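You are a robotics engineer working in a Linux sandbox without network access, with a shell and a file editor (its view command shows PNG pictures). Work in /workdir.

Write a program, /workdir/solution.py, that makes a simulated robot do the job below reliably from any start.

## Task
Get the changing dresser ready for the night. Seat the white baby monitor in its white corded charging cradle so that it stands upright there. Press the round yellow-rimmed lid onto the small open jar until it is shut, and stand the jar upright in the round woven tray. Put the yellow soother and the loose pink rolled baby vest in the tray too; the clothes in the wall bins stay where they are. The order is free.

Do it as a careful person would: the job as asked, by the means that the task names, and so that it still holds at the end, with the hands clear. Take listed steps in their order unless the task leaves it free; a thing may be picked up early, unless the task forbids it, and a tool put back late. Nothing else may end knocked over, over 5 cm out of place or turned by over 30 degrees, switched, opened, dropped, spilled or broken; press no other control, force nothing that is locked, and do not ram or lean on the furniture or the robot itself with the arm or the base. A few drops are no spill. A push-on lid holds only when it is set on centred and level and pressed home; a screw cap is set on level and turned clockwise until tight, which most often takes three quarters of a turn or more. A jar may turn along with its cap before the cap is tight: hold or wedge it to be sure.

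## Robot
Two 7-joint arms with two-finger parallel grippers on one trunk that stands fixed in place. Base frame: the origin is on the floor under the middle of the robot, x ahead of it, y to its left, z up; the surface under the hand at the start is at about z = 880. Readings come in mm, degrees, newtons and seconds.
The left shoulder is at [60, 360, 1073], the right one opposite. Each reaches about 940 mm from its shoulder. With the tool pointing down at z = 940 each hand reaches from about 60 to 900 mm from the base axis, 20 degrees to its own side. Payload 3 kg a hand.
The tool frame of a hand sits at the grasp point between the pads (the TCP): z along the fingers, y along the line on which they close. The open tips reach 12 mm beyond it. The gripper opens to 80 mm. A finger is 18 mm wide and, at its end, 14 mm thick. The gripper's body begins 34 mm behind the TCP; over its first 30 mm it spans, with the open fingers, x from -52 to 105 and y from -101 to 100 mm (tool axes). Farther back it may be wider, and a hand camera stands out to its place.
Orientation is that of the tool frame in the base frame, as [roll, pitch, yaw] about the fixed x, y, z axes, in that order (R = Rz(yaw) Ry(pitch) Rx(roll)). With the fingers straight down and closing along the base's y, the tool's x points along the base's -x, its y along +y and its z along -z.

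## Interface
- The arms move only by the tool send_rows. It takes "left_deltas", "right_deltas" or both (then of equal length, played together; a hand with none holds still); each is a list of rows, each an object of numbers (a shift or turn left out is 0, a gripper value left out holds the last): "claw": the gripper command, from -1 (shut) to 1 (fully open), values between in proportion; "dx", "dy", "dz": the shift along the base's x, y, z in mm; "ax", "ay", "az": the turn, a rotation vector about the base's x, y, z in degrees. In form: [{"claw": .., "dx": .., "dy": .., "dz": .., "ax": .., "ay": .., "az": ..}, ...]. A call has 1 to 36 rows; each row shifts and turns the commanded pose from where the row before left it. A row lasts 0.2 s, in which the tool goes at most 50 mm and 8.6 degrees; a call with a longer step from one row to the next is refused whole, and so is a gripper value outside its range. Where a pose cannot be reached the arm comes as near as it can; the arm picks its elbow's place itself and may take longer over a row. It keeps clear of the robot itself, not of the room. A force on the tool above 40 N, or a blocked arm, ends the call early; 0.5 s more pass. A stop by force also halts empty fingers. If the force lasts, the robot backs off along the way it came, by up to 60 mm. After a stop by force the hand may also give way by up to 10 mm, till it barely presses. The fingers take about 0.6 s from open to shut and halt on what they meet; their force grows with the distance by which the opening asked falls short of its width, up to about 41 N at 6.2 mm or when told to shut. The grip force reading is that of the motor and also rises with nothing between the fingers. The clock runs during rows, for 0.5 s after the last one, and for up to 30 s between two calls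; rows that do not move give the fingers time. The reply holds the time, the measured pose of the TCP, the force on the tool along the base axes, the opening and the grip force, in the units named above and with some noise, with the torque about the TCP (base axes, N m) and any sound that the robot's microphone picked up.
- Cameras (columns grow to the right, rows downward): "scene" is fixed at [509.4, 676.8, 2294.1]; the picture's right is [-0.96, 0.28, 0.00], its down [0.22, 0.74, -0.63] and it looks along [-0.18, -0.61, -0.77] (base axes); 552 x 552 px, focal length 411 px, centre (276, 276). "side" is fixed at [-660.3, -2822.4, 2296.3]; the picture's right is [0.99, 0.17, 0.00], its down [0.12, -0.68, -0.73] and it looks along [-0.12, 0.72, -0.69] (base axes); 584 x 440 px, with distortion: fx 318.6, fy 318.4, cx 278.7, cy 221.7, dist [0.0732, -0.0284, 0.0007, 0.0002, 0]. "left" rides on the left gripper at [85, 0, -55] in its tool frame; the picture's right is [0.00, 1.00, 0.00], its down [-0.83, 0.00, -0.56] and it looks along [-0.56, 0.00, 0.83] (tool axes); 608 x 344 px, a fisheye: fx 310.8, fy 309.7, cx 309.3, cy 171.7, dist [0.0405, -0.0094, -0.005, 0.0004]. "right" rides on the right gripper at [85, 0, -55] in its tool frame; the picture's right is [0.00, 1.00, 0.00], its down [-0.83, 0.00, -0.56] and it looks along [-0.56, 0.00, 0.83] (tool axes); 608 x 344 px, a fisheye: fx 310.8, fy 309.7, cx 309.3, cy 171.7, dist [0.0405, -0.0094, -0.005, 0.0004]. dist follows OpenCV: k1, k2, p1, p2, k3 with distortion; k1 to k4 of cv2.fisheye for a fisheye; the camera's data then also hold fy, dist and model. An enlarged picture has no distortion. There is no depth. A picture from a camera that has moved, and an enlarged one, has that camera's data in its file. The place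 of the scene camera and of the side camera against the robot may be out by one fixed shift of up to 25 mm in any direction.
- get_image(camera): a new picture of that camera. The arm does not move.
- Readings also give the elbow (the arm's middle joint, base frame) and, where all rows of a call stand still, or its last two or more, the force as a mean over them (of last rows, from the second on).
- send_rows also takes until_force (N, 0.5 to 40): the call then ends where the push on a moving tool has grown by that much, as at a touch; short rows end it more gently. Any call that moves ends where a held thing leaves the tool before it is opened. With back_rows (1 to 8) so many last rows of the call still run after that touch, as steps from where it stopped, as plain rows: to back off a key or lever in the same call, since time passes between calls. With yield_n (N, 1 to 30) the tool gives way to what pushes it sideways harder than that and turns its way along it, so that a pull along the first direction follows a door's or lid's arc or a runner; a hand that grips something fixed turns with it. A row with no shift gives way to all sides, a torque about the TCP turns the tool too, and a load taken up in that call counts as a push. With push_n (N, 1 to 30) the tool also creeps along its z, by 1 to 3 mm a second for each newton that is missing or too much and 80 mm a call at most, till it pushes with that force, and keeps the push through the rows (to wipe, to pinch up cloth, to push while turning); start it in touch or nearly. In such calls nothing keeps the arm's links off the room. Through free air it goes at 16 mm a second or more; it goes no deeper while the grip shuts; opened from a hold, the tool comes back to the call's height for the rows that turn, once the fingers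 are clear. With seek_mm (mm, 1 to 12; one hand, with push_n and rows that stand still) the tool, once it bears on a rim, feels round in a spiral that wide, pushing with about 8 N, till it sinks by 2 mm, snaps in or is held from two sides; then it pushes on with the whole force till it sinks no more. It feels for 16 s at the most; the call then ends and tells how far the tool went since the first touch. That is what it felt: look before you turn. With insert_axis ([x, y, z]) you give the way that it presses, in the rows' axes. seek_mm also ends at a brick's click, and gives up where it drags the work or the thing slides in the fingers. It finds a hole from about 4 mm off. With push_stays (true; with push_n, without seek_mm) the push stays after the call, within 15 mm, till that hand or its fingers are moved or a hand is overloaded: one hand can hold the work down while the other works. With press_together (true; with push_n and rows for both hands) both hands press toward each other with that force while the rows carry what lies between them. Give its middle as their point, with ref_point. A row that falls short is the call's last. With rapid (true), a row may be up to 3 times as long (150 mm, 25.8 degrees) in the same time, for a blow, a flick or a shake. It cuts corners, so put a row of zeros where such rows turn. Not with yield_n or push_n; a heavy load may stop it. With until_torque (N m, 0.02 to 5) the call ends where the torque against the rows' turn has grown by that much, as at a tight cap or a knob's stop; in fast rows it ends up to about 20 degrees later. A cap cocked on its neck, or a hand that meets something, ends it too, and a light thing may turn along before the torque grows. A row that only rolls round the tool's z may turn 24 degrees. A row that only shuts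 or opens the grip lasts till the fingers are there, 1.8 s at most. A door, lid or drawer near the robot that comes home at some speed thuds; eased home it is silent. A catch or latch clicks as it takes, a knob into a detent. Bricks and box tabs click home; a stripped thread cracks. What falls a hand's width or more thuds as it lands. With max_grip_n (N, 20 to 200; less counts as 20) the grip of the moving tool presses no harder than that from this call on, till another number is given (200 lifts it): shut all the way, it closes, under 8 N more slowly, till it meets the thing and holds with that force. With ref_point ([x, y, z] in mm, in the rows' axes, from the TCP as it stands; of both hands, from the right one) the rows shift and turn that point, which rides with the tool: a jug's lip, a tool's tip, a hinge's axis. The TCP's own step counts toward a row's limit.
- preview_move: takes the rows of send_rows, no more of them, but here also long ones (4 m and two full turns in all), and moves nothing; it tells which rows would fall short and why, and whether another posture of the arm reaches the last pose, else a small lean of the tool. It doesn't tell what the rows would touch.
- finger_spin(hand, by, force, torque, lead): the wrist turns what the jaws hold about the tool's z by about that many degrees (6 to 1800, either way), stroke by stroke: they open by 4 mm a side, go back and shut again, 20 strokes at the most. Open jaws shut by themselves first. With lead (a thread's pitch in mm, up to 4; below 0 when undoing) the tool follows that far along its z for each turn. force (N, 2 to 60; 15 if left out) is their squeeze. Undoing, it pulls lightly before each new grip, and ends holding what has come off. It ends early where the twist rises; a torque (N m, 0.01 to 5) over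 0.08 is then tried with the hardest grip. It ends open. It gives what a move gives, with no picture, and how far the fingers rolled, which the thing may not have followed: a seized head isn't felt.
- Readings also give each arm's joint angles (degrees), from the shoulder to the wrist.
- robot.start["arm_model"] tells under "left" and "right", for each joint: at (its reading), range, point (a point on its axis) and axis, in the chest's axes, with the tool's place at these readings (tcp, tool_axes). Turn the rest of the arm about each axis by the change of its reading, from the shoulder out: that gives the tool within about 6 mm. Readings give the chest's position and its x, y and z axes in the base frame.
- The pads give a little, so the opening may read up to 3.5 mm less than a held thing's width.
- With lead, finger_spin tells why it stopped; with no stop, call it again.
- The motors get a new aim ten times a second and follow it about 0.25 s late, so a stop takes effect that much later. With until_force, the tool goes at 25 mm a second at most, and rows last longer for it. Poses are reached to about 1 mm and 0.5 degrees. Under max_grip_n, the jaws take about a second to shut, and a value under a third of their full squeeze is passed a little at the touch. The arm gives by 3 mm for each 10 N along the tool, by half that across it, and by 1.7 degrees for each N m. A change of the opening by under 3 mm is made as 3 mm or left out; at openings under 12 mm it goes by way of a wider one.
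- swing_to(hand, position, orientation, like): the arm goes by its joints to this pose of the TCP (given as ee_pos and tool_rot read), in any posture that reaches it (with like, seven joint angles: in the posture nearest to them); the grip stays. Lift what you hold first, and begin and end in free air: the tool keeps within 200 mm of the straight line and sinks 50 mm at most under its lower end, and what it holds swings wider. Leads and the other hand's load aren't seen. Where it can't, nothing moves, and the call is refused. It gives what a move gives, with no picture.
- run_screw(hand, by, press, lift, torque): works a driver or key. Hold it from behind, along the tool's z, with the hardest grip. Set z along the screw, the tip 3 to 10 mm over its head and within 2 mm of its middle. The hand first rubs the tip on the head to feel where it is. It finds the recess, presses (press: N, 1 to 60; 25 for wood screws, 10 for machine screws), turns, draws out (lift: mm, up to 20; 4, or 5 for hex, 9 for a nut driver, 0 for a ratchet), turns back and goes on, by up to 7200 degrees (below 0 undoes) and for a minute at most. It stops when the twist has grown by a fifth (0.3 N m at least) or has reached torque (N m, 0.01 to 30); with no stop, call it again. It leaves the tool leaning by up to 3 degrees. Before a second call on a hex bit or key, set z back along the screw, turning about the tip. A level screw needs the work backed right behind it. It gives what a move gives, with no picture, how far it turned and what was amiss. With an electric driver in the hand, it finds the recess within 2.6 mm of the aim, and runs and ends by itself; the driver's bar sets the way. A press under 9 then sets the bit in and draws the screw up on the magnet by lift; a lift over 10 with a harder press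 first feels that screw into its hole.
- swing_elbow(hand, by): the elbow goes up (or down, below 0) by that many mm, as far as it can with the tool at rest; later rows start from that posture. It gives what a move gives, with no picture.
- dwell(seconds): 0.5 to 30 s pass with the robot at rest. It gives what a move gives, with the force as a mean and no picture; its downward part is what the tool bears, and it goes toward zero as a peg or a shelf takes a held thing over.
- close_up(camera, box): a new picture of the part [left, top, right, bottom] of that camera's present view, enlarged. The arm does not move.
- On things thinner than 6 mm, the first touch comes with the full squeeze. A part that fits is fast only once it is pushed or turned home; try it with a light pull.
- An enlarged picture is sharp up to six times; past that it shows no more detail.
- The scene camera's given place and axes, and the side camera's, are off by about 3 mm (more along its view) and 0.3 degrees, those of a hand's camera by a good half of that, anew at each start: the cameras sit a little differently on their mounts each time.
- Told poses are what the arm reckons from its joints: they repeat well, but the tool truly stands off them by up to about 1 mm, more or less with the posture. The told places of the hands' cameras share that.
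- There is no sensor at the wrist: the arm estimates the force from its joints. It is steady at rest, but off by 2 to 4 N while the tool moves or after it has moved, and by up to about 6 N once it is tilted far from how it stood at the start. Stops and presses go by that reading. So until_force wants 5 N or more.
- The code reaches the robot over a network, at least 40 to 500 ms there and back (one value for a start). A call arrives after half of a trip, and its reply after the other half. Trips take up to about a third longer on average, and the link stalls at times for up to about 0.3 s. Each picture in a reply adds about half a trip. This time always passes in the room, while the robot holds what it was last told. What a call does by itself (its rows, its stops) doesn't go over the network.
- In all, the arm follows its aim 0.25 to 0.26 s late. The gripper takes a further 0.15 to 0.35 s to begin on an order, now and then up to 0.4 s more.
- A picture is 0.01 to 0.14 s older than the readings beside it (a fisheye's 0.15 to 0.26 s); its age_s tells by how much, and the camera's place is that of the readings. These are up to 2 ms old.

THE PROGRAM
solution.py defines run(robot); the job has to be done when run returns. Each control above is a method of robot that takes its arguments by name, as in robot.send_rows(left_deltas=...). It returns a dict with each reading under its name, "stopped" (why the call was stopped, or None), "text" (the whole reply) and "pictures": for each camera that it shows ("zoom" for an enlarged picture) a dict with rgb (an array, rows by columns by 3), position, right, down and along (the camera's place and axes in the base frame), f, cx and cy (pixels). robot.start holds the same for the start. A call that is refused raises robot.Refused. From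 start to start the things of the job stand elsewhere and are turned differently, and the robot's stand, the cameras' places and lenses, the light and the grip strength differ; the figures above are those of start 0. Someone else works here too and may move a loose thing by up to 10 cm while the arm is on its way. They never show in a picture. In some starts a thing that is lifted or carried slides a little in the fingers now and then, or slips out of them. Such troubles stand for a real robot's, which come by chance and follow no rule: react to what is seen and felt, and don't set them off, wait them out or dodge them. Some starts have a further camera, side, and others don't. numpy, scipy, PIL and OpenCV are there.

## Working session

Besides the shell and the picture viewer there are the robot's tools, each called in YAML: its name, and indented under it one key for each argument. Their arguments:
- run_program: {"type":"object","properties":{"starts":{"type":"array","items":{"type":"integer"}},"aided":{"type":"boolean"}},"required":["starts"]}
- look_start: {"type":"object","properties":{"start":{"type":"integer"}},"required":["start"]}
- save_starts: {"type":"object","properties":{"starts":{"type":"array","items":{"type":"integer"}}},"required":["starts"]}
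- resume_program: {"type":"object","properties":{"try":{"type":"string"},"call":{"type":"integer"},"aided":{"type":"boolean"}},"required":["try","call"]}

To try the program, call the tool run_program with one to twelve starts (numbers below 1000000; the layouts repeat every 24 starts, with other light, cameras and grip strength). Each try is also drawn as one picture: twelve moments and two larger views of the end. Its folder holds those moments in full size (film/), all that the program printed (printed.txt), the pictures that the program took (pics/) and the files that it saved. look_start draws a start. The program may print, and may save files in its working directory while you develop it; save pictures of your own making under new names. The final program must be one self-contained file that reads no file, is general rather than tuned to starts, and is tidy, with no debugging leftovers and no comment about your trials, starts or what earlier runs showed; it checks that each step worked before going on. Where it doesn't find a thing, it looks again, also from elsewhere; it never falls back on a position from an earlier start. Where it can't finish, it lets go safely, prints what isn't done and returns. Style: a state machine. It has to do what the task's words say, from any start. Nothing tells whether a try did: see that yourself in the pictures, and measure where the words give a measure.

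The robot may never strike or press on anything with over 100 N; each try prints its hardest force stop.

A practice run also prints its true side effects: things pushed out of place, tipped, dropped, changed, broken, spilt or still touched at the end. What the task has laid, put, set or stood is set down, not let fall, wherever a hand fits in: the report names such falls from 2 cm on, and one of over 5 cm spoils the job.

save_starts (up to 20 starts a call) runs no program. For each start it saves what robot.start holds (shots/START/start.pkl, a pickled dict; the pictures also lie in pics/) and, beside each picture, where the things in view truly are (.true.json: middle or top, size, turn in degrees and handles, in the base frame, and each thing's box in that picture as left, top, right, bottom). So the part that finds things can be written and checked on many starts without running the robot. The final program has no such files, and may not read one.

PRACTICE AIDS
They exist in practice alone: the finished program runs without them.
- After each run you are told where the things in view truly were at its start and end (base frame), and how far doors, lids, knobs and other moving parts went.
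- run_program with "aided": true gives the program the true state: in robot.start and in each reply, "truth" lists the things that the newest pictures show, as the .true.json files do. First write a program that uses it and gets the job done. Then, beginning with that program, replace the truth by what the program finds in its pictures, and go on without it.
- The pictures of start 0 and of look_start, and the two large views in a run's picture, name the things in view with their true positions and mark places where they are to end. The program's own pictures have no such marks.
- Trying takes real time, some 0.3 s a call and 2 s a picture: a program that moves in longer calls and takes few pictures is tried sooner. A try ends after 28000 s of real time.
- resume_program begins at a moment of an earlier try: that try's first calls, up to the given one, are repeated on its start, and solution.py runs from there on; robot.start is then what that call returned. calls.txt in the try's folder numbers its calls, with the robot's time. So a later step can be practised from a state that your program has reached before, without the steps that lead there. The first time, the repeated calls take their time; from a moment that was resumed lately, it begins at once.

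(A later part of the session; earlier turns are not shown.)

run_program:
  starts: [0,1,3,4,5,6]
  aided: true

```text
start 0: the program ran to its end; ended at 237 s after 176 calls; force stops 0; side effects: none; picture: runs/007_start0/film.png
truly, at the start (base frame, mm): baby monitor middle [680.0, 60.0, 951.0], turned 65.0 degrees; monitor cradle seat top [842.0, 197.0, 908.0], turned -93.0 degrees; shaver charger middle [-1646.0, -2200.0, 875.0], turned 87.0 degrees; clay mask jar middle [522.0, 295.0, 905.0], turned 30.0 degrees; seagrass tray middle [676.0, -252.0, 904.0], turned -98.0 degrees; soother middle [445.0, -174.0, 895.0], turned 82.0 degrees; rolled baby vest middle [450.0, -261.0, 902.0], turned 86.0 degrees; lid middle [496.0, 157.0, 885.0], turned -3.0 degrees; week rack wednesday bin middle [866.0, -163.0, 1194.0], turned to -0.0 degrees (shut 0.0, open 48.0); week rack thursday bin middle [858.0, -295.0, 1194.0], turned to -0.0 degrees (shut 0.0, open 48.0); week rack monday bin middle [881.0, 101.0, 1194.0], turned to -0.0 degrees (shut 0.0, open 48.0); week rack tuesday bin middle [874.0, -31.0, 1194.0], turned to -0.0 degrees (shut 0.0, open 48.0); week rack friday bin middle [850.0, -427.0, 1194.0], turned to -0.0 degrees (shut 0.0, open 48.0); monitor cradle middle [842.0, 197.0, 910.0], turned -93.0 degrees; tissue box middle [850.0, -214.0, 1464.0], turned -93.0 degrees; stacking rings middle [838.0, -414.0, 1447.0], turned -93.0 degrees
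truly, at the end (base frame, mm): baby monitor middle [850.0, 194.0, 979.0], turned -94.0 degrees; monitor cradle seat top [842.0, 197.0, 908.0], turned -93.0 degrees; shaver charger middle [-1646.0, -2200.0, 875.0], turned 87.0 degrees; clay mask jar middle [688.0, -178.0, 911.0], turned -108.0 degrees; seagrass tray middle [676.0, -252.0, 904.0], turned -98.0 degrees; soother middle [599.0, -252.0, 901.0], turned 80.0 degrees; rolled baby vest middle [675.0, -252.0, 908.0], turned 86.0 degrees; rolled used nappy middle [474.0, -603.0, 905.0], turned 27.0 degrees
truly, parts that move: week rack wednesday bin turns from 0 (shut) to 48 (open) degrees: -0 at the start, -0 to -0 on the way, -0 at the end; week rack thursday bin turns from 0 (shut) to 48 (open) degrees: -0 at the start, -0 to -0 on the way, -0 at the end; week rack monday bin turns from 0 (shut) to 48 (open) degrees: -0 at the start, -0 to -0 on the way, -0 at the end; week rack tuesday bin turns from 0 (shut) to 48 (open) degrees: -0 at the start, -0 to -0 on the way, -0 at the end; week rack friday bin turns from 0 (shut) to 48 (open) degrees: -0 at the start, -0 to -0 on the way, -0 at the end; changing dresser nappy drawer slides from 0 (shut) to 340 (open) mm: 0 at the start, 0 to 0 on the way, 0 at the end; changing dresser cream drawer slides from 0 (shut) to 340 (open) mm: 0 at the start, 0 to 0 on the way, 0 at the end; week rack saturday bin turns from 0 (shut) to 48 (open) degrees: -0 at the start, -0 to -0 on the way, -0 at the end
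 look l | tray s0.70v0.4 e[0.6 0.7] | monito s0.95v0.5 e[-0.6 -0.8] | vest s0.58v0.3 e[-3.9 -4.5] | shut j s0.23v0.3 e[0.6 -1.5]
GRASP
  #152 t208 send_rows l n1 uf- [489.2 69.7 976.9 -2.6 44.7] w66.0 g32.9 F[-2 -0 -1] J[-49 -31 88 154 -5 -7 52] 
  #153 t209 send_rows l n2 uf- [489.2 69.6 976.9 -2.6 44.7] w66.0 g32.4 F[-1 -0 -1] J[-49 -31 88 154 -5 -7 52] 
  #154 t211 send_rows l n5 uf- [489.5 70.1 1001.5 -2.7 44.8] w66.0 g33.0 F[0 1 -3] J[-42 -30 81 153 -5 -3 50] 
  #155 look l | cradle s0.84v0.2 e[2.9 -2.7] | tray s0.66v0.5 e[0.6 0.7] | *monito s0.96v0.4 e[0.9 0.0 0.2] in[67.0 0.1 70.5] | vest s0.73v0.5 e[-3.9 -4.5] | shut j s0.22v0.4 e[0.6 -1.5]
CARRY
  #157 t215 send_rows l n12 uf- [767.4 164.7 1020.0 -3.1 44.6] w66.0 g32.7 F[-0 -1 -4] J[-140 -26 153 112 -9 1 26] 
  #158 look l | cradle s0.82v0.3 e[2.9 -2.7] | *monito s0.86v0.1 e[0.7 -0.2 -0.3] in[67.0 0.1 70.5]
  #160 t217 send_rows l n5 uf- [850.3 194.1 1026.3 -3.5 44.1] w66.0 g32.7 F[-1 0 -3] J[-150 -37 160 93 12 9 4] 
  #161 look l | *monito s0.83v0.0 e[0.3 0.0 -1.0]T1 in[67.0 0.1 70.5]
SET_DOWN
  #162 t220 send_rows l n16 uf6 [850.7 194.2 1005.1 -3.6 44.4] w66.0 g32.7 F[-1 -0 -2] J[-142 -42 151 91 35 9 -13] stopped in row 12 (left hand): TOUCH
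RELEASE
  #163 t222 send_rows l n2 uf- [850.5 193.6 1005.2 -3.6 43.9] w79.9 g0.1 F[-1 -0 -2] J[-141 -42 150 91 34 10 -12] 
  #164 t224 send_rows l n7 uf- [802.0 196.5 1055.6 -3.7 44.1] w79.9 g0.1 F[-1 0 -2] J[-127 -33 138 102 41 11 -18] 
  #165 look l
SURVEY
  #167 t227 send_rows l n11 uf- [474.6 188.1 1216.0 -3.6 -8.2] w79.9 g0.1 F[-1 -1 -0] J[-45 -28 52 111 22 95 -1] 
  #168 look l | cradle s0.72v0.6 | tray s0.79v0.7 e[0.6 0.7] | soothe s0.60v1.0 e[-1.1 0.7] | vest s0.57v0.9 e[-2.1 -4.5] | shut j s0.45v1.0 LOST
  #169 t229 swing_elb l n0 uf- [474.6 188.2 1215.9 -3.6 -8.2] w79.9 g0.1 F[-1 -0 -1] J[-28 -21 41 112 14 93 6] 
  #171 t232 send_rows l n11 uf- [249.4 469.1 1230.0 -0.0 0.2] w79.9 g0.1 F[-0 0 -1] J[-28 -61 -1 142 -1 99 -29] 
  #173 t234 send_rows r n10 uf- [449.5 -211.9 1215.8 -3.4 -8.1] w79.9 g0.1 F[2 0 -0] J[4 -21 12 118 7 91 18] 
  #174 look r | cradle s0.86v0.5 | tray s0.75v0.9 e[-4.1 -1.0] | soothe s0.77v1.0 e[-3.3 -0.3] | vest s0.85v1.0 e[-5.9 -0.2] | shut j s0.60v1.0 e[-2.1 -1.2]
CHOOSE
FINISH
  #176 t237 send_rows r n10 uf- [249.9 -470.5 1229.8 -0.1 -0.1] w79.9 g0.1 F[0 1 1] J[-4 -63 -13 142 -12 101 -12] 
camera errors ['[-1.0 -1.8 1.6]', '[-0.6 0.3 -2.6]'] tries {'lid': 1, 'presses': 1, 'vest': 1, 'soother': 1, 'shut jar': 1, 'monitor': 2}

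start 1: the program ran to its end; ended at 367 s after 269 calls; force stops 0; side effects: none; picture: runs/007_start1/film.png
truly, at the start (base frame, mm): baby monitor middle [627.0, -64.0, 951.0], turned 97.0 degrees; monitor cradle seat top [687.0, 221.0, 908.0], turned -90.0 degrees; shaver charger middle [-1676.0, -2300.0, 875.0], turned 90.0 degrees; clay mask jar middle [539.0, 85.0, 905.0], turned -87.0 degrees; seagrass tray middle [661.0, -339.0, 904.0], turned -43.0 degrees; soother middle [454.0, 22.0, 895.0], turned 143.0 degrees; rolled baby vest middle [342.0, -106.0, 902.0], turned 67.0 degrees; week rack thursday bin middle [728.0, -270.0, 1194.0], turned to -0.0 degrees (shut 0.0, open 48.0); week rack wednesday bin middle [729.0, -138.0, 1194.0], turned to -0.0 degrees (shut 0.0, open 48.0); rolled baby vest middle [746.0, -242.0, 1178.0], turned -90.0 degrees; rolled baby leggings middle [747.0, -165.0, 1178.0], turned -90.0 degrees; rolled baby leggings middle [746.0, -297.0, 1178.0], turned -90.0 degrees; week rack monday bin middle [731.0, 126.0, 1194.0], turned to -0.0 degrees (shut 0.0, open 48.0); rolled baby vest middle [747.0, -110.0, 1178.0], turned -90.0 degrees; week rack friday bin middle [727.0, -402.0, 1194.0], turned to -0.0 degrees (shut 0.0, open 48.0); rolled baby vest middle [745.0, -374.0, 1178.0], turned -90.0 degrees
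truly, at the end (base frame, mm): baby monitor middle [695.0, 218.0, 979.0], turned -91.0 degrees; monitor cradle seat top [687.0, 221.0, 908.0], turned -90.0 degrees; shaver charger middle [-1676.0, -2300.0, 875.0], turned 90.0 degrees; clay mask jar middle [656.0, -382.0, 911.0], turned -101.0 degrees; seagrass tray middle [661.0, -339.0, 904.0], turned -43.0 degrees; soother middle [592.0, -376.0, 901.0], turned -165.0 degrees; rolled baby vest middle [593.0, -307.0, 908.0], turned 67.0 degrees; rolled used nappy middle [360.0, -597.0, 905.0], turned 30.0 degrees; rolled used nappy middle [450.0, -597.0, 905.0], turned 0.0 degrees
truly, parts that move: week rack thursday bin turns from 0 (shut) to 48 (open) degrees: -0 at the start, -0 to -0 on the way, -0 at the end; week rack wednesday bin turns from 0 (shut) to 48 (open) degrees: -0 at the start, -0 to -0 on the way, -0 at the end; week rack monday bin turns from 0 (shut) to 48 (open) degrees: -0 at the start, -0 to -0 on the way, -0 at the end; week rack friday bin turns from 0 (shut) to 48 (open) degrees: -0 at the start, -0 to -0 on the way, -0 at the end; week rack tuesday bin turns from 0 (shut) to 48 (open) degrees: -0 at the start, -0 to -0 on the way, -0 at the end; changing dresser nappy drawer slides from 0 (shut) to 340 (open) mm: 0 at the start, 0 to 0 on the way, 0 at the end; week rack saturday bin turns from 0 (shut) to 48 (open) degrees: -0 at the start, -0 to -0 on the way, -0 at the end; wipes warmer lid turns from 0 (shut) to 105 (open) degrees: -0 at the start, -0 to -0 on the way, -0 at the end
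0.71v0.6 | tray s0.19v0.9 LOST | soothe s0.27v1.0 LOST | vest s0.45v1.0 LOST | shut j s0.39v1.0 LOST
  #243 t337 send_rows l n9 uf- [250.1 469.8 1229.8 0.1 -0.1] w80.0 g0.1 F[-1 -0 2] J[34 -76 -26 140 -27 112 16] 
  #245 t339 send_rows r n9 uf- [311.9 -205.6 1216.1 -0.9 -7.9] w80.0 g0.1 F[1 -2 1] J[-6 -48 22 134 18 100 11] 
  #246 look r | cradle s0.82v0.4 | tray s0.17v0.7 LOST | soothe s0.67v1.0 e[0.5 -3.0] | vest s0.80v1.0 e[0.0 -0.7] | shut j s0.58v0.8 e[1.5 -4.0]
  #247 t341 swing_elb r n0 uf- [311.9 -206.1 1216.0 -0.9 -7.9] w80.0 g0.1 F[1 -2 -0] J[12 -44 11 134 10 96 21] 
  #249 t343 send_rows r n6 uf- [442.8 -158.4 1165.5 -1.2 -12.1] w80.0 g0.1 F[2 -1 -0] J[9 -17 14 120 9 87 22] 
  #250 look r | cradle s0.84v0.5 | tray s0.18v0.7 LOST | soothe s0.66v1.0 e[-1.6 -2.2] | vest s0.89v0.8 e[-1.1 -1.0]
  #252 t346 send_rows r n8 uf- [388.7 -337.5 1156.5 -41.1 -10.0] w80.0 g0.0 F[2 -2 0] J[-4 -37 3 139 8 85 38] 
  #253 look r | tray s0.16v0.7 LOST | soothe s0.63v1.0 e[-2.0 -1.2] | vest s0.86v1.0 e[-1.1 0.3] | shut j s0.62v0.6 e[1.1 -1.4]
  #255 t350 send_rows r n16 uf- [394.1 -38.1 1156.5 59.1 -10.0] w80.0 g0.2 F[2 -1 -1] J[24 -12 19 117 1 84 -17] 
  #256 look r | cradle s0.85v0.6 | tray s0.07v0.7 LOST | vest s0.72v1.0 e[-2.5 0.2] | shut j s0.64v0.5 e[1.1 -1.4]
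  #258 t354 send_rows r n13 uf- [250.3 -470.4 1229.8 0.1 -0.0] w80.0 g0.1 F[3 -0 1] J[-3 -64 -13 142 -12 101 -11] 
  #260 t356 send_rows l n11 uf- [447.5 131.2 1166.2 -1.0 -12.2] w80.0 g0.0 F[-2 -2 0] J[55 -14 -24 117 0 86 31] 
  #261 look l | cradle s0.80v0.6 e[1.5 -3.5] | tray s0.31v0.7 LOST | soothe s0.58v0.5 e[-2.0 -1.2] | vest s0.50v1.0 e[-2.5 0.2] | shut j s0.48v0.9 e[2.7 -2.5]
  #263 t360 send_rows l n12 uf- [398.9 262.1 1156.6 -71.0 -9.9] w80.0 g0.1 F[1 -2 1] J[60 -40 -30 136 -24 89 -32] 
  #264 look l | cradle s0.82v0.6 e[1.5 -3.5] | tray LOST
  #266 t364 send_rows l n15 uf- [286.0 64.4 1115.4 19.1 -0.1] w80.0 g0.1 F[-1 -1 2] J[50 -33 2 144 2 69 70] 
  #267 look l | cradle s0.84v0.6 | tray s0.14v0.9 LOST | soothe s0.33v0.6 e[-2.0 -1.2] | vest s0.32v1.0 LOST | shut j s0.24v0.7 LOST
CHOOSE
FINISH
  #269 t367 send_rows l n12 uf- [249.7 471.4 1231.0 0.1 0.1] w80.0 g0.1 F[-0 -0 2] J[40 -79 -27 139 -29 115 21] 
Not done: the vest isn't in the tray
Not done: the soother isn't in the tray
Not done: the shut jar isn't standing in the tray
camera errors ['[-1.4 -1.0 1.6]', '[-1.8 0.0 1.5]'] tries {'lid': 1, 'presses': 1, 'vest': 2, 'setbacks': 2, 'soother': 2, 'shut jar': 1, 'monitor': 2, 'surveys': 3}

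start 3: the program ran to its end; ended at 214 s after 147 calls; force stops 0; side effects: none; picture: runs/007_start3/film.png
truly, at the start (base frame, mm): baby monitor middle [483.0, 251.0, 951.0], turned -148.0 degrees; monitor cradle seat top [679.0, 181.0, 908.0], turned -93.0 degrees; shaver charger middle [-1776.0, -2251.0, 875.0], turned 87.0 degrees; clay mask jar middle [342.0, 230.0, 905.0], turned 73.0 degrees; seagrass tray middle [613.0, -188.0, 904.0], turned -166.0 degrees; soother middle [275.0, -191.0, 895.0], turned -148.0 degrees; rolled baby vest middle [301.0, -66.0, 902.0], turned -146.0 degrees; week rack thursday bin middle [701.0, -311.0, 1194.0], turned to -0.0 degrees (shut 0.0, open 48.0); rolled baby vest middle [721.0, -284.0, 1178.0], turned -93.0 degrees; week rack wednesday bin middle [707.0, -179.0, 1194.0], turned to -0.0 degrees (shut 0.0, open 48.0); rolled baby leggings middle [724.0, -207.0, 1178.0], turned -93.0 degrees; rolled baby leggings middle [718.0, -339.0, 1178.0], turned -93.0 degrees; rolled baby vest middle [727.0, -152.0, 1178.0], turned -93.0 degrees; rolled baby vest middle [715.0, -416.0, 1178.0], turned -93.0 degrees; week rack friday bin middle [696.0, -442.0, 1194.0], turned to -0.0 degrees (shut 0.0, open 48.0); rolled baby leggings middle [730.0, -75.0, 1178.0], turned -93.0 degrees
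truly, at the end (base frame, mm): baby monitor middle [687.0, 178.0, 979.0], turned -94.0 degrees; monitor cradle seat top [679.0, 181.0, 908.0], turned -93.0 degrees; shaver charger middle [-1776.0, -2251.0, 875.0], turned 87.0 degrees; clay mask jar middle [596.0, -264.0, 911.0], turned 106.0 degrees; seagrass tray middle [613.0, -188.0, 904.0], turned -166.0 degrees; soother middle [565.0, -128.0, 901.0], turned -85.0 degrees; rolled baby vest middle [571.0, -186.0, 908.0], turned 89.0 degrees; rolled used nappy middle [322.0, -624.0, 905.0], turned 27.0 degrees; rolled used nappy middle [412.0, -628.0, 905.0], turned -3.0 degrees; week rack friday bin middle [696.0, -442.0, 1194.0], turned to -0.0 degrees (shut 0.0, open 48.0)
truly, parts that move: week rack thursday bin turns from 0 (shut) to 48 (open) degrees: -0 at the start, -0 to -0 on the way, -0 at the end; week rack wednesday bin turns from 0 (shut) to 48 (open) degrees: -0 at the start, -0 to -0 on the way, -0 at the end; week rack friday bin turns from 0 (shut) to 48 (open) degrees: -0 at the start, -0 to -0 on the way, -0 at the end; week rack monday bin turns from 0 (shut) to 48 (open) degrees: -0 at the start, -0 to -0 on the way, -0 at the end; week rack tuesday bin turns from 0 (shut) to 48 (open) degrees: -0 at the start, -0 to -0 on the way, -0 at the end; changing dresser nappy drawer slides from 0 (shut) to 340 (open) mm: 0 at the start, 0 to 0 on the way, 0 at the end
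.6 978.1 59.7 -15.2] w80.1 g0.1 F[0 1 -0] J[41 41 33 77 -18 84 15] 
  #123 look r | cradle s0.75v0.4 e[1.4 -4.7] | shut j s0.90v1.0 e[-1.0 0.2]
  #124 t179 send_rows r n10 uf8 [344.2 236.3 944.0 60.1 -15.1] w80.1 g0.0 F[0 0 -0] J[40 41 32 82 -19 78 15] 
  #125 look r | shut j s0.91v1.0 e[-1.0 0.1]
  #126 t182 send_rows r n10 uf8 [340.1 228.2 910.0 60.1 -15.1] w80.1 g0.1 F[1 1 -0] J[40 41 32 86 -19 74 16] 
  #127 look r | shut j s0.80v0.7 e[-1.0 0.1]
GRASP
  #128 t184 send_rows r n1 uf- [340.0 228.2 910.0 60.2 -15.1] w61.9 g30.9 F[1 2 -0] J[40 41 32 86 -19 74 16] 
  #129 t185 send_rows r n2 uf- [339.9 228.2 910.0 60.1 -15.1] w61.9 g31.0 F[1 2 -0] J[40 41 32 86 -19 74 16] 
  #130 t187 send_rows r n5 uf- [340.1 228.6 934.6 60.2 -14.8] w61.9 g30.8 F[-0 1 -3] J[39 39 32 86 -18 76 15] 
  #131 look r | *shut j s0.86v0.7 e[-0.4 1.1 -2.7] in[-9.4 0.3 33.2]
CARRY
  #133 t193 send_rows r n18 uf- [554.8 -183.1 986.5 93.3 -13.3] w61.9 g31.1 F[-1 1 -2] J[0 5 23 125 -18 56 -59] 
  #134 look r | tray s0.93v0.5 e[-1.8 -1.4] | vest s0.89v0.5 e[-1.2 0.0] | *shut j s0.84v0.7 e[-0.7 1.2 -3.3]T2 in[-10.0 0.4 33.7]
  #136 t196 send_rows r n8 uf- [594.2 -264.9 945.5 93.7 -12.4] w61.9 g30.9 F[0 2 -2] J[-5 10 18 126 -21 48 -66] 
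  #137 look r | tray s0.68v0.5 e[-1.8 -1.4] | *shut j s0.78v0.7 e[-0.3 1.7 -3.2]T3 in[-10.3 0.4 33.5]
SET_DOWN
  #138 t201 send_rows r n16 uf6 [596.3 -265.1 917.0 93.7 -12.9] w61.9 g30.6 F[0 2 0] J[-4 14 17 125 -24 46 -64] stopped in row 15 (right hand): TOUCH
RELEASE
  #139 t202 send_rows r n2 uf- [596.3 -265.2 917.0 93.7 -12.9] w79.8 g0.1 F[0 2 0] J[-4 14 17 125 -24 46 -64] 
  #140 t204 send_rows r n7 uf- [595.5 -249.9 985.2 93.7 -12.9] w79.8 g0.1 F[-1 -0 -2] J[-4 8 19 122 -19 55 -67] 
  #141 look r | tray s0.73v0.7 e[-0.2 -4.0] | soothe s0.64v0.3 e[-0.5 0.3] | vest s0.90v0.9 e[-1.2 0.0] | shut j s0.87v1.0 e[-0.3 -0.6]
SURVEY
  #143 t210 send_rows r n21 uf- [285.7 -231.1 1216.3 -3.6 -8.0] w79.8 g0.1 F[-0 1 0] J[-12 -55 22 137 19 104 7] 
  #144 look r | cradle s0.82v0.5 | tray s0.80v0.7 e[-0.2 -4.0] | soothe s0.70v1.0 e[-0.5 0.3] | vest s0.85v1.0 e[-1.2 0.0] | shut j s0.62v1.0 e[-0.3 -0.6]
  #145 t212 swing_elb r n0 uf- [286.2 -231.4 1216.0 -3.5 -8.1] w79.8 g0.1 F[0 0 -0] J[21 -49 4 138 6 98 27] 
CHOOSE
FINISH
  #147 t214 send_rows r n8 uf- [249.8 -470.5 1229.8 -0.0 -0.2] w79.8 g0.1 F[0 1 -0] J[14 -68 -20 141 -19 105 1] 
camera errors ['[-0.7 0.9 1.1]', '[0.6 -1.4 -1.1]'] tries {'monitor': 1, 'lid': 1, 'presses': 1, 'vest': 1, 'soother': 1, 'shut jar': 1}

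start 4: the program ran to its end; ended at 180 s after 131 calls; force stops 0; side effects: none; picture: runs/007_start4/film.png
truly, at the start (base frame, mm): baby monitor middle [459.0, -15.0, 951.0], turned -48.0 degrees; monitor cradle seat top [682.0, 143.0, 908.0], turned -95.0 degrees; shaver charger middle [-1872.0, -2184.0, 875.0], turned 85.0 degrees; clay mask jar middle [361.0, 209.0, 905.0], turned 102.0 degrees; seagrass tray middle [517.0, -381.0, 904.0], turned 174.0 degrees; soother middle [346.0, 22.0, 895.0], turned 79.0 degrees; rolled baby vest middle [378.0, -168.0, 902.0], turned -83.0 degrees; week rack monday bin middle [718.0, 45.0, 1194.0], turned to -0.0 degrees (shut 0.0, open 48.0); rolled baby leggings middle [734.0, 16.0, 1178.0], turned -95.0 degrees; week rack wednesday bin middle [696.0, -218.0, 1194.0], turned to -0.0 degrees (shut 0.0, open 48.0); rolled baby leggings middle [711.0, -247.0, 1178.0], turned -95.0 degrees; week rack tuesday bin middle [707.0, -86.0, 1194.0], turned to -0.0 degrees (shut 0.0, open 48.0); week rack thursday bin middle [684.0, -349.0, 1194.0], turned to -0.0 degrees (shut 0.0, open 48.0); rolled baby vest middle [716.0, -192.0, 1178.0], turned -95.0 degrees; rolled baby leggings middle [723.0, -115.0, 1178.0], turned -95.0 degrees; teddy bear middle [713.0, 130.0, 1503.0], turned -95.0 degrees
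truly, at the end (base frame, mm): baby monitor middle [690.0, 139.0, 979.0], turned -96.0 degrees; monitor cradle seat top [682.0, 143.0, 908.0], turned -95.0 degrees; shaver charger middle [-1872.0, -2184.0, 875.0], turned 85.0 degrees; clay mask jar middle [535.0, -459.0, 911.0], turned 102.0 degrees; seagrass tray middle [517.0, -381.0, 904.0], turned 174.0 degrees; soother middle [531.0, -308.0, 901.0], turned 77.0 degrees; rolled baby vest middle [511.0, -378.0, 908.0], turned -83.0 degrees; rolled used nappy middle [292.0, -646.0, 905.0], turned 25.0 degrees; rolled used nappy middle [382.0, -654.0, 905.0], turned -5.0 degrees; lid middle [535.0, -459.0, 934.0], turned 15.0 degrees; week rack friday bin middle [673.0, -481.0, 1194.0], turned to -0.0 degrees (shut 0.0, open 48.0); week rack saturday bin middle [661.0, -612.0, 1194.0], turned to -0.0 degrees (shut 0.0, open 48.0); stacking rings middle [661.0, -468.0, 1447.0], turned -95.0 degrees; blue ring middle [661.0, -468.0, 1404.0], turned -95.0 degrees
truly, parts that move: week rack monday bin turns from 0 (shut) to 48 (open) degrees: -0 at the start, -0 to -0 on the way, -0 at the end; week rack wednesday bin turns from 0 (shut) to 48 (open) degrees: -0 at the start, -0 to -0 on the way, -0 at the end; week rack tuesday bin turns from 0 (shut) to 48 (open) degrees: -0 at the start, -0 to -0 on the way, -0 at the end; week rack thursday bin turns from 0 (shut) to 48 (open) degrees: -0 at the start, -0 to -0 on the way, -0 at the end; week rack friday bin turns from 0 (shut) to 48 (open) degrees: -0 at the start, -0 to -0 on the way, -0 at the end; week rack saturday bin turns from 0 (shut) to 48 (open) degrees: -0 at the start, -0 to -0 on the way, -0 at the end; changing dresser nappy drawer slides from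 0 (shut) to 340 (open) mm: 0 at the start, 0 to 0 on the way, 0 at the end; changing dresser cream drawer slides from 0 (shut) to 340 (open) mm: 0 at the start, 0 to 0 on the way, 0 at the end
#106 t144 send_rows r n17 uf- [358.8 212.9 980.2 105.1 -0.0] w79.9 g0.1 F[0 1 1] J[24 29 44 102 -23 59 -28] 
  #107 look r | shut j s0.73v1.0 e[-0.3 -0.8]
  #108 t147 send_rows r n10 uf8 [359.6 209.1 946.0 105.0 0.0] w79.9 g0.1 F[-0 2 2] J[25 31 42 104 -25 55 -27] 
  #109 look r | shut j s0.71v1.0 e[-0.3 -0.6]
  #110 t150 send_rows r n10 uf8 [360.0 209.7 909.9 105.0 -0.4] w79.9 g0.1 F[1 0 2] J[27 34 40 104 -28 52 -26] 
  #111 look r | shut j s0.66v0.8 e[-0.3 -0.6]
GRASP
  #112 t152 send_rows r n1 uf- [360.0 209.7 910.0 105.0 -0.4] w63.0 g30.7 F[1 -0 2] J[27 34 40 104 -28 52 -26] 
  #113 t153 send_rows r n2 uf- [360.0 209.6 910.0 105.0 -0.4] w63.0 g29.9 F[1 0 2] J[27 34 40 104 -28 52 -26] 
  #114 t154 send_rows r n5 uf- [359.1 209.3 934.6 105.0 -0.4] w63.0 g30.2 F[1 0 -1] J[26 32 41 104 -26 54 -27] 
  #115 look r | *shut j s0.85v0.7 e[-0.8 1.0 -1.9] in[-0.3 0.4 33.7]
CARRY
  #117 t162 send_rows r n28 uf- [449.4 -446.7 996.1 105.0 3.6] w63.0 g30.6 F[1 1 -1] J[-15 -19 2 151 5 50 -122] 
  #118 look r | tray s0.89v0.6 e[-0.6 -3.6] | vest s0.73v0.8 e[-3.2 -0.6] | *shut j s0.79v0.8 e[-0.8 1.9 -2.2]T4 in[-0.7 0.6 33.6]
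  #120 t164 send_rows r n6 uf- [534.0 -460.5 944.1 105.0 3.8] w63.0 g30.6 F[-0 1 -1] J[-14 1 2 138 5 43 -121] 
  #121 look r | tray s0.68v0.6 e[0.7 -2.6] | *shut j s0.70v0.8 e[-0.3 2.1 -2.0]T4 in[-0.9 0.6 33.5]
SET_DOWN
  #122 t169 send_rows r n16 uf6 [536.0 -459.7 917.0 104.9 2.7] w63.0 g30.9 F[1 0 0] J[-14 4 2 139 4 38 -120] stopped in row 15 (right hand): TOUCH
RELEASE
  #123 t170 send_rows r n2 uf- [536.0 -459.7 917.0 104.9 2.7] w79.9 g0.1 F[1 1 0] J[-14 4 2 139 4 38 -120] 
  #124 t172 send_rows r n7 uf- [537.0 -462.6 986.8 104.9 2.7] w79.9 g0.1 F[0 1 1] J[-14 -3 1 136 3 49 -120] 
  #125 look r | tray s0.68v0.7 e[1.4 -2.9] | soothe s0.56v0.6 e[-1.0 -0.4] | vest s0.88v0.6 e[-3.2 -0.6] | shut j s0.68v1.0 e[0.4 0.0]
SURVEY
  #127 t176 send_rows r n17 uf- [278.7 -258.9 1216.0 -5.1 -7.9] w79.9 g0.1 F[1 0 0] J[-23 -60 24 138 21 107 -2] 
  #128 look r | cradle s0.85v0.5 | tray s0.77v0.9 e[1.4 -2.9] | soothe s0.65v1.0 e[-1.0 -0.4] | vest s0.71v1.0 e[-3.2 -0.6] | shut j s0.59v0.6 e[0.4 0.0]
  #129 t178 swing_elb r n0 uf- [279.0 -259.1 1215.9 -5.1 -8.0] w79.9 g0.1 F[1 0 2] J[13 -53 5 140 7 100 22] 
CHOOSE
FINISH
  #131 t180 send_rows r n7 uf- [249.7 -470.0 1230.4 -0.1 -0.0] w79.9 g0.1 F[0 1 2] J[8 -66 -18 141 -17 103 -3] 
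camera errors ['[0.8 0.7 1.2]', '[-0.5 0.3 0.3]'] tries {'monitor': 1, 'lid': 1, 'presses': 1, 'vest': 1, 'soother': 1, 'shut jar': 1}

start 5: the program ran to its end; ended at 402 s after 276 calls; force stops 0; side effects: none; picture: runs/007_start5/film.png
truly, at the start (base frame, mm): baby monitor middle [352.0, -145.0, 951.0], turned -112.0 degrees; monitor cradle seat top [757.0, 163.0, 908.0], turned -95.0 degrees; clay mask jar middle [650.0, 239.0, 905.0], turned -36.0 degrees; seagrass tray middle [663.0, -400.0, 904.0], turned 79.0 degrees; soother middle [494.0, 204.0, 895.0], turned -77.0 degrees; rolled baby vest middle [461.0, -117.0, 902.0], turned -98.0 degrees; week rack thursday bin middle [758.0, -329.0, 1194.0], turned to -0.0 degrees (shut 0.0, open 48.0); rolled baby leggings middle [774.0, -358.0, 1178.0], turned -95.0 degrees; rolled baby vest middle [779.0, -303.0, 1178.0], turned -95.0 degrees; week rack friday bin middle [746.0, -460.0, 1194.0], turned to -0.0 degrees (shut 0.0, open 48.0); rolled baby leggings middle [785.0, -227.0, 1178.0], turned -95.0 degrees; week rack monday bin middle [794.0, 65.0, 1194.0], turned to -0.0 degrees (shut 0.0, open 48.0); week rack wednesday bin middle [770.0, -197.0, 1194.0], turned to -0.0 degrees (shut 0.0, open 48.0); rolled baby leggings middle [809.0, 36.0, 1178.0], turned -95.0 degrees; rolled baby vest middle [790.0, -172.0, 1178.0], turned -95.0 degrees; week rack saturday bin middle [734.0, -592.0, 1194.0], turned to -0.0 degrees (shut 0.0, open 48.0)
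truly, at the end (base frame, mm): baby monitor middle [352.0, -145.0, 951.0], turned -112.0 degrees; monitor cradle seat top [757.0, 163.0, 908.0], turned -95.0 degrees; clay mask jar middle [643.0, -325.0, 911.0], turned -121.0 degrees; seagrass tray middle [663.0, -400.0, 904.0], turned 79.0 degrees; soother middle [587.0, -399.0, 901.0], turned -97.0 degrees; rolled baby vest middle [661.0, -399.0, 908.0], turned 120.0 degrees; rolled used nappy middle [365.0, -625.0, 905.0], turned 25.0 degrees; rolled used nappy middle [454.0, -633.0, 905.0], turned -5.0 degrees
truly, parts that move: week rack thursday bin turns from 0 (shut) to 48 (open) degrees: -0 at the start, -0 to -0 on the way, -0 at the end; week rack friday bin turns from 0 (shut) to 48 (open) degrees: -0 at the start, -0 to -0 on the way, -0 at the end; week rack monday bin turns from 0 (shut) to 48 (open) degrees: -0 at the start, -0 to -0 on the way, -0 at the end; week rack wednesday bin turns from 0 (shut) to 48 (open) degrees: -0 at the start, -0 to -0 on the way, -0 at the end; week rack saturday bin turns from 0 (shut) to 48 (open) degrees: -0 at the start, -0 to -0 on the way, -0 at the end; week rack tuesday bin turns from 0 (shut) to 48 (open) degrees: -0 at the start, -0 to -0 on the way, -0 at the end; changing dresser nappy drawer slides from 0 (shut) to 340 (open) mm: 0 at the start, 0 to 0 on the way, 0 at the end; changing dresser cream drawer slides from 0 (shut) to 340 (open) mm: 0 at the start, 0 to 0 on the way, 0 at the end
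 soothe s0.75v1.0 e[-0.6 -0.4] | vest s0.53v1.0 e[-2.1 -0.2] | shut j s0.54v1.0 e[1.5 -1.0]
CHOOSE
  MOVE monitor left cost 6.8 w34 [354 -137 976 -111 30] -> [767 170 1000 -95 30]  cpu0.2
APPROACH
  #255 t378 send_rows r n8 uf- [250.2 -469.6 1230.3 -0.3 -0.0] w79.8 g0.0 F[1 2 -2] J[30 -74 -25 140 -25 111 13] 
  #257 t383 send_rows l n22 uf- [367.1 -104.5 1036.0 -110.9 30.2] w67.8 g0.1 F[1 -3 1] J[104 -2 -52 131 38 41 -86] 
  #258 look l | tray s0.62v0.4 e[1.4 2.7] | monito s0.44v0.5 LOST | vest s0.56v0.4 e[-2.1 -0.2] | shut j s0.45v0.2 e[1.5 -1.0]
APPROACH: the monitor isn't where it was
RECOVER
  #259 t385 send_rows l n2 uf- [367.1 -104.5 1036.1 -110.9 30.2] w67.8 g0.1 F[1 -3 2] J[104 -2 -52 131 38 41 -86] 
SURVEY
  #261 t389 send_rows l n18 uf- [389.0 164.2 1215.6 -4.9 -7.8] w79.8 g0.1 F[1 1 -0] J[57 -30 -22 123 -6 91 34] 
  #262 look l | cradle s0.73v1.0 | tray s0.68v0.6 e[1.4 2.7] | monito s0.73v1.0 e[-3.8 -1.8] | soothe s0.49v0.8 e[-0.6 -0.4] | vest s0.51v0.5 e[-2.1 -0.2] | shut j s0.45v0.8 LOST
  #263 t391 swing_elb l n0 uf- [389.0 163.9 1215.5 -5.0 -7.9] w79.8 g0.1 F[1 0 -1] J[43 -28 -11 123 -1 91 29] 
  #265 t394 send_rows l n10 uf- [250.1 470.4 1229.5 -0.1 -0.0] w79.8 g0.0 F[0 -0 0] J[26 -73 -24 140 -24 109 10] 
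  #267 t396 send_rows r n8 uf- [355.3 -234.6 1215.9 -4.5 -8.1] w79.8 g0.0 F[1 0 1] J[41 -39 -14 131 -4 94 35] 
  #268 look r | cradle s0.83v0.5 | tray s0.57v0.7 e[1.6 2.7] | monito s0.81v1.0 e[-1.2 -0.0] | soothe s0.75v1.0 e[-0.6 -0.4] | vest s0.54v1.0 e[-2.1 -0.2] | shut j s0.54v1.0 e[1.0 -1.1]
CHOOSE
SURVEY
  #270 t398 send_rows r n3 uf- [355.1 -234.7 1215.9 -5.0 -8.1] w79.8 g0.1 F[1 0 1] J[41 -40 -14 131 -4 94 36] 
  #271 look r | cradle s0.83v0.5 | tray s0.79v0.6 e[1.4 2.4] | monito s0.81v1.0 e[-1.1 -0.3] | soothe s0.74v1.0 e[-0.6 -0.4] | vest s0.75v1.0 e[-2.1 -0.2] | shut j s0.54v1.0 e[0.9 -0.7]
CHOOSE
SURVEY
  #273 t399 send_rows r n3 uf- [355.1 -234.7 1215.9 -5.0 -8.1] w79.8 g0.1 F[1 1 1] J[41 -40 -14 131 -4 94 36] 
  #274 look r | cradle s0.83v0.5 | tray s0.80v0.6 e[1.4 2.3] | monito s0.81v1.0 e[-1.1 -0.3] | soothe s0.75v1.0 e[-0.6 -0.4] | vest s0.75v1.0 e[-2.1 -0.2] | shut j s0.54v1.0 e[0.9 -0.7]
CHOOSE
FINISH
  #276 t402 send_rows r n8 uf- [250.0 -470.3 1230.9 0.4 0.2] w79.8 g0.1 F[2 1 -1] J[30 -74 -25 140 -25 111 13] 
Not done: the monitor isn't seated in its cradle
camera errors ['[1.8 1.3 3.3]', '[-1.1 1.5 -1.6]'] tries {'lid': 1, 'presses': 1, 'vest': 3, 'setbacks': 9, 'soother': 1, 'shut jar': 1, 'monitor': 7, 'surveys': 3}

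start 6: the program ran to its end; ended at 196 s after 145 calls; force stops 0; side effects: none; picture: runs/007_start6/film.png
truly, at the start (base frame, mm): baby monitor middle [600.0, 31.0, 951.0], turned -99.0 degrees; monitor cradle seat top [690.0, 108.0, 908.0], turned -94.0 degrees; shaver charger middle [-1840.0, -2246.0, 875.0], turned 86.0 degrees; clay mask jar middle [381.0, 182.0, 905.0], turned -12.0 degrees; seagrass tray middle [479.0, -431.0, 904.0], turned 1.0 degrees; soother middle [552.0, -49.0, 895.0], turned -134.0 degrees; rolled baby vest middle [457.0, -155.0, 902.0], turned 102.0 degrees; lid middle [343.0, 75.0, 885.0], turned -4.0 degrees; week rack monday bin middle [727.0, 11.0, 1194.0], turned to -0.0 degrees (shut 0.0, open 48.0); week rack wednesday bin middle [707.0, -252.0, 1194.0], turned to -0.0 degrees (shut 0.0, open 48.0); rolled baby leggings middle [723.0, -281.0, 1178.0], turned -94.0 degrees; week rack thursday bin middle [697.0, -384.0, 1194.0], turned to -0.0 degrees (shut 0.0, open 48.0); rolled baby leggings middle [743.0, -18.0, 1178.0], turned -94.0 degrees; week rack tuesday bin middle [717.0, -120.0, 1194.0], turned to -0.0 degrees (shut 0.0, open 48.0); monitor cradle middle [690.0, 108.0, 910.0], turned -94.0 degrees; rolled baby leggings middle [733.0, -149.0, 1178.0], turned -94.0 degrees
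truly, at the end (base frame, mm): baby monitor middle [697.0, 111.0, 979.0], turned -93.0 degrees; monitor cradle seat top [690.0, 108.0, 908.0], turned -94.0 degrees; shaver charger middle [-1840.0, -2246.0, 875.0], turned 86.0 degrees; clay mask jar middle [463.0, -508.0, 911.0], turned -48.0 degrees; seagrass tray middle [479.0, -431.0, 904.0], turned 1.0 degrees; soother middle [546.0, -465.0, 901.0], turned -154.0 degrees; rolled baby vest middle [480.0, -430.0, 908.0], turned 102.0 degrees; lid middle [463.0, -508.0, 934.0], turned -21.0 degrees; rolled used nappy middle [308.0, -685.0, 905.0], turned 26.0 degrees; rolled used nappy middle [398.0, -692.0, 905.0], turned -4.0 degrees; week rack friday bin middle [687.0, -515.0, 1194.0], turned to -0.0 degrees (shut 0.0, open 48.0)
truly, parts that move: week rack monday bin turns from 0 (shut) to 48 (open) degrees: -0 at the start, -0 to -0 on the way, -0 at the end; week rack wednesday bin turns from 0 (shut) to 48 (open) degrees: -0 at the start, -0 to -0 on the way, -0 at the end; week rack thursday bin turns from 0 (shut) to 48 (open) degrees: -0 at the start, -0 to -0 on the way, -0 at the end; week rack tuesday bin turns from 0 (shut) to 48 (open) degrees: -0 at the start, -0 to -0 on the way, -0 at the end; week rack friday bin turns from 0 (shut) to 48 (open) degrees: -0 at the start, -0 to -0 on the way, -0 at the end; changing dresser nappy drawer slides from 0 (shut) to 340 (open) mm: 0 at the start, 0 to 0 on the way, 0 at the end; week rack saturday bin turns from 0 (shut) to 48 (open) degrees: -0 at the start, -0 to -0 on the way, -0 at the end; changing dresser cream drawer slides from 0 (shut) to 340 (open) mm: 0 at the start, 0 to 0 on the way, 0 at the end
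10.6 104.8 0.2] w62.9 g26.9 F[-1 2 1] J[25 31 37 108 -24 49 -30] 
  #121 t164 send_rows r n2 uf- [381.0 182.6 910.6 104.8 0.2] w62.9 g27.3 F[-1 2 1] J[25 31 37 108 -24 49 -30] 
  #122 t165 send_rows r n5 uf- [381.4 182.2 935.4 104.8 0.1] w62.9 g26.7 F[0 0 -1] J[24 28 38 108 -22 51 -31] 
  #123 look r | *shut j s0.88v0.7 e[-1.0 1.9 -1.4] in[0.2 -0.0 34.0]
CARRY
  #125 t171 send_rows r n18 uf- [449.7 -273.8 986.7 104.9 3.5] w62.9 g26.8 F[-0 -0 1] J[-8 -20 20 152 13 48 -103] 
  #126 look r | cradle s0.89v0.4 | tray s0.93v0.3 e[0.3 -0.3] | *shut j s0.84v0.7 e[-0.6 1.7 -2.0]T3 in[0.0 -0.4 34.0]
  #128 t174 send_rows r n8 uf- [462.9 -360.7 944.5 105.1 4.6] w62.9 g27.4 F[0 0 -1] J[-12 -12 11 153 10 41 -114] 
  #129 look r | tray s0.72v0.3 e[1.8 -4.2] | vest s0.94v0.7 e[-0.3 -0.3] | *shut j s0.81v0.7 e[-0.6 1.8 -2.2]T4 in[0.1 -0.2 34.1]
  #131 t178 send_rows r n8 uf- [463.0 -420.5 995.0 89.0 4.4] w62.9 g27.2 F[0 1 -1] J[-19 -18 9 150 9 49 -106] 
  #132 look r | tray s0.84v0.4 e[0.5 -3.2] | soothe s0.76v1.0 e[-0.3 -1.0] | vest s0.92v0.9 e[-0.3 -0.3] | *shut j s0.86v0.7 e[-0.2 1.7 -1.9]T4 in[0.4 0.3 34.2]
  #134 t181 send_rows r n9 uf- [462.9 -509.2 944.7 68.9 4.3] w62.9 g26.8 F[0 2 -2] J[-25 -8 4 149 8 39 -96] 
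  #135 look r | tray s0.53v0.6 e[0.8 -2.9] | *shut j s0.93v0.7 e[0.8 2.3 -2.0]T4 in[-0.1 0.0 34.1]
SET_DOWN
  #136 t185 send_rows r n16 uf6 [462.6 -509.2 918.3 68.9 4.3] w62.9 g26.4 F[1 1 0] J[-25 -5 4 150 8 35 -97] stopped in row 13 (right hand): TOUCH
RELEASE
  #137 t187 send_rows r n2 uf- [462.6 -509.2 918.3 68.9 4.3] w79.7 g0.0 F[1 1 2] J[-25 -5 4 150 8 35 -97] 
  #138 t189 send_rows r n7 uf- [460.4 -514.2 988.8 68.9 4.3] w79.7 g0.0 F[0 1 2] J[-25 -14 3 147 7 47 -96] 
  #139 look r | tray s0.56v0.8 e[0.6 -3.3] | soothe s0.66v0.8 e[-0.3 -1.0] | vest s0.89v0.6 e[-0.3 -0.3] | shut j s0.81v1.0 e[0.6 -0.0]
SURVEY
  #141 t192 send_rows r n12 uf- [297.3 -295.2 1215.4 -3.9 -8.0] w79.7 g0.0 F[0 1 2] J[-30 -59 24 138 19 106 -11] 
  #142 look r | cradle s0.84v0.5 | tray s0.73v0.9 e[0.6 -3.3] | soothe s0.58v0.8 e[-0.3 -1.0] | vest s0.82v1.0 e[-0.3 -0.3] | shut j s0.65v1.0 e[0.6 -0.0]
  #143 t194 swing_elb r n0 uf- [297.6 -296.2 1215.1 -3.8 -8.0] w79.7 g0.0 F[0 -0 1] J[14 -51 -1 139 2 100 17] 
CHOOSE
FINISH
  #145 t196 send_rows r n7 uf- [249.9 -469.1 1230.1 0.2 -0.0] w79.7 g0.0 F[0 -0 2] J[9 -66 -18 141 -17 104 -3] 
camera errors ['[3.3 0.0 -3.5]', '[-1.0 0.2 -0.8]'] tries {'monitor': 1, 'lid': 1, 'presses': 1, 'vest': 1, 'soother': 2, 'setbacks': 1, 'shut jar': 1}
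```

```bash
cd /workdir && for s in 0 1 3 4 5 6; do echo "== $s"; grep -E "^(APPROACH|GRASP|CARRY|SET_DOWN|PRESS|SURVEY|RELEASE|RECOVER|FINISH):|MOVE|preview|REFUSED|swing_to|heard" runs/007_start$s/printed.txt | cut -c1-200; done
```

```text
== 0
  MOVE lid left cost 1.1 w71 [495 157 893 -45 -0] -> [520 295 936 -45 0]  cpu0.3
  #34 t48 send_rows l n5 uf- [523.4 296.1 936.6 -44.6 -1.1] w71.0 g31.8 F[-0 -1 1] J[19 -1 -11 142 -2 40 -35] stopped in row 5 (left hand): it sank and bears again, or is held from two sides the left 
  MOVE vest right cost 2.8 w48 [447 -262 904 -4 -0] -> [672 -253 910 -4 0]  cpu0.3
  MOVE soother right cost 2.1 w16 [445 -174 901 6 -0] -> [597 -252 907 6 0]  cpu2.0
  MOVE shut jar left cost 3.3 w62 [523 296 910 45 15] -> [689 -179 916 -95 15]  cpu1.4
  MOVE monitor left cost 2.9 w34 [676 51 976 66 30] -> [489 78 972 -93 30]  cpu1.0
  MOVE monitor left cost 11.6 w66 [489 70 977 -3 45] -> [851 194 1001 -4 45]  cpu0.2
== 1
  MOVE lid left cost 1.4 w71 [342 163 893 0 -0] -> [538 84 936 0 0]  cpu0.2
  #25 t34 send_rows l n17 uf35.0 [538.4 83.7 935.2 0.2 0.2] w71.4 g21.9 F[-0 -1 2] J[16 12 14 126 -4 43 33] stopped in row 17 (left hand): TOUCH heard: snap
  MOVE vest right cost 2.5 w48 [339 -104 904 155 -0] -> [591 -373 910 15 0]  cpu1.5
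APPROACH: the vest isn't where it was
  MOVE vest right cost 1.9 w48 [341 -106 904 -23 -0] -> [591 -308 910 -23 0]  cpu1.1
  MOVE soother right cost 3.2 w16 [455 21 901 84 30] -> [698 -338 907 24 30]  cpu3.1
APPROACH: the soother has moved
  MOVE soother right cost 3.8 w16 [438 70 901 6 -0] -> [612 -397 907 26 0]  cpu3.4
  MOVE shut jar right cost 4.3 w62 [540 82 910 15 15] -> [659 -383 916 -5 15]  cpu3.1
  MOVE monitor left cost 7.0 w66 [628 -64 977 5 45] -> [436 23 973 -136 45]  cpu0.6
  #160 t238 swing_to l n0 uf- [316.9 193.2 1216.4 -0.5 -7.9] w80.0 g0.0 F[-0 -1 1] J[28 -41 2 133 5 95 29] 
  MOVE monitor left cost 5.1 w34 [433 28 976 -46 30] -> [694 228 1000 -91 30]  cpu0.2
== 3
  MOVE monitor left cost 5.8 w34 [489 255 976 -147 30] -> [685 187 1000 -94 30]  cpu0.1
  MOVE lid left cost 2.4 w71 [331 137 893 -60 -0] -> [340 230 936 0 0]  cpu0.1
  #60 t84 send_rows l n17 uf35.0 [340.3 230.3 935.8 0.0 -0.4] w69.9 g30.6 F[-1 -1 4] J[52 -34 -33 169 -26 43 43] stopped in row 11 (left hand): TOUCH heard: snap
  MOVE vest right cost 1.8 w48 [300 -67 904 123 -0] -> [570 -188 910 3 0]  cpu0.4
  MOVE soother right cost 4.2 w16 [274 -191 901 32 -15] -> [564 -129 907 92 -15]  cpu3.8
  MOVE shut jar right cost 4.0 w62 [340 228 910 60 -15] -> [595 -260 916 100 -15]  cpu3.2
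== 4
  MOVE monitor left cost 4.7 w34 [454 -7 976 -47 30] -> [691 152 1000 -95 30]  cpu0.2
  MOVE lid left cost 2.2 w71 [335 113 893 -75 -0] -> [362 209 936 -55 0]  cpu0.1
  #47 t64 send_rows l n17 uf35.0 [360.9 210.1 936.8 -55.4 -1.0] w70.9 g37.7 F[0 2 2] J[18 -24 10 165 6 39 -33] stopped in row 12 (left hand): TOUCH heard: snap
  MOVE vest right cost 2.3 w48 [376 -167 904 6 -0] -> [517 -382 910 6 0]  cpu0.2
  MOVE soother right cost 2.3 w16 [345 23 901 48 -0] -> [531 -308 907 48 0]  cpu2.6
  MOVE shut jar right cost 3.0 w62 [359 213 910 105 -0] -> [533 -452 916 105 0]  cpu2.0
== 5
  MOVE lid left cost 1.1 w71 [409 134 893 -15 -0] -> [646 238 936 -15 0]  cpu0.1
  #26 t43 send_rows l n5 uf- [652.0 242.2 939.0 -14.6 -0.1] w69.9 g32.7 F[0 -0 1] J[10 18 1 114 -0 47 -3] stopped in row 5 (left hand): it sank and bears again, or is held from two sides the left tool
  MOVE vest right cost 2.8 w48 [458 -118 904 170 -0] -> [621 -399 910 10 0]  cpu0.8
APPROACH: the vest isn't where it was
  MOVE vest right cost 4.4 w48 [458 -118 904 171 15] -> [661 -399 910 31 15]  cpu1.6
APPROACH: the vest isn't where it was
  MOVE vest right cost 4.4 w48 [458 -119 904 172 15] -> [661 -399 910 32 15]  cpu1.6
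  MOVE soother right cost 3.1 w16 [492 203 901 18 -0] -> [584 -402 907 18 0]  cpu2.0
  MOVE shut jar right cost 4.7 w62 [651 241 910 15 15] -> [643 -326 916 75 15]  cpu1.8
  MOVE monitor left cost 4.1 w34 [354 -138 976 -110 30] -> [767 170 1000 -95 30]  cpu0.2
APPROACH: the monitor isn't where it was
  MOVE monitor left cost 6.9 w34 [354 -138 976 -111 30] -> [767 170 1000 -95 30]  cpu0.2
APPROACH: the monitor isn't where it was
  MOVE monitor left cost 6.8 w34 [354 -138 976 -111 30] -> [767 170 1000 -95 30]  cpu0.2
APPROACH: the monitor isn't where it was
  MOVE monitor left cost 6.7 w34 [354 -138 976 -111 30] -> [767 170 1000 -95 30]  cpu0.2
APPROACH: the monitor isn't where it was
  MOVE monitor left cost 6.8 w34 [354 -138 976 -111 30] -> [767 170 1000 -95 30]  cpu0.2
APPROACH: the monitor isn't where it was
  MOVE monitor left cost 6.8 w34 [354 -138 976 -111 30] -> [767 170 1000 -95 30]  cpu0.2
APPROACH: the monitor isn't where it was
  MOVE monitor left cost 6.8 w34 [354 -137 976 -111 30] -> [767 170 1000 -95 30]  cpu0.2
APPROACH: the monitor isn't where it was
== 6
  MOVE monitor left cost 5.9 w66 [600 31 977 -8 45] -> [700 110 1001 -4 45]  cpu0.1
  MOVE lid left cost 1.3 w71 [343 75 893 -75 -0] -> [380 183 936 -55 0]  cpu0.1
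  #44 t59 send_rows l n17 uf35.0 [379.6 182.9 935.7 -55.1 -1.0] w71.0 g26.5 F[-0 2 2] J[24 -18 5 160 2 38 -27] stopped in row 12 (left hand): TOUCH heard: snap
  MOVE vest right cost 1.1 w48 [454 -155 904 11 -0] -> [478 -430 910 11 0]  cpu0.2
  MOVE soother right cost 2.2 w16 [552 -47 901 -2 -0] -> [544 -464 907 -2 0]  cpu2.4
APPROACH: the soother has moved
  MOVE soother right cost 2.3 w16 [597 -14 901 1 -0] -> [544 -464 907 1 0]  cpu2.3
  MOVE shut jar right cost 3.1 w62 [381 183 910 105 -0] -> [463 -358 916 105 0]  cpu2.4
```

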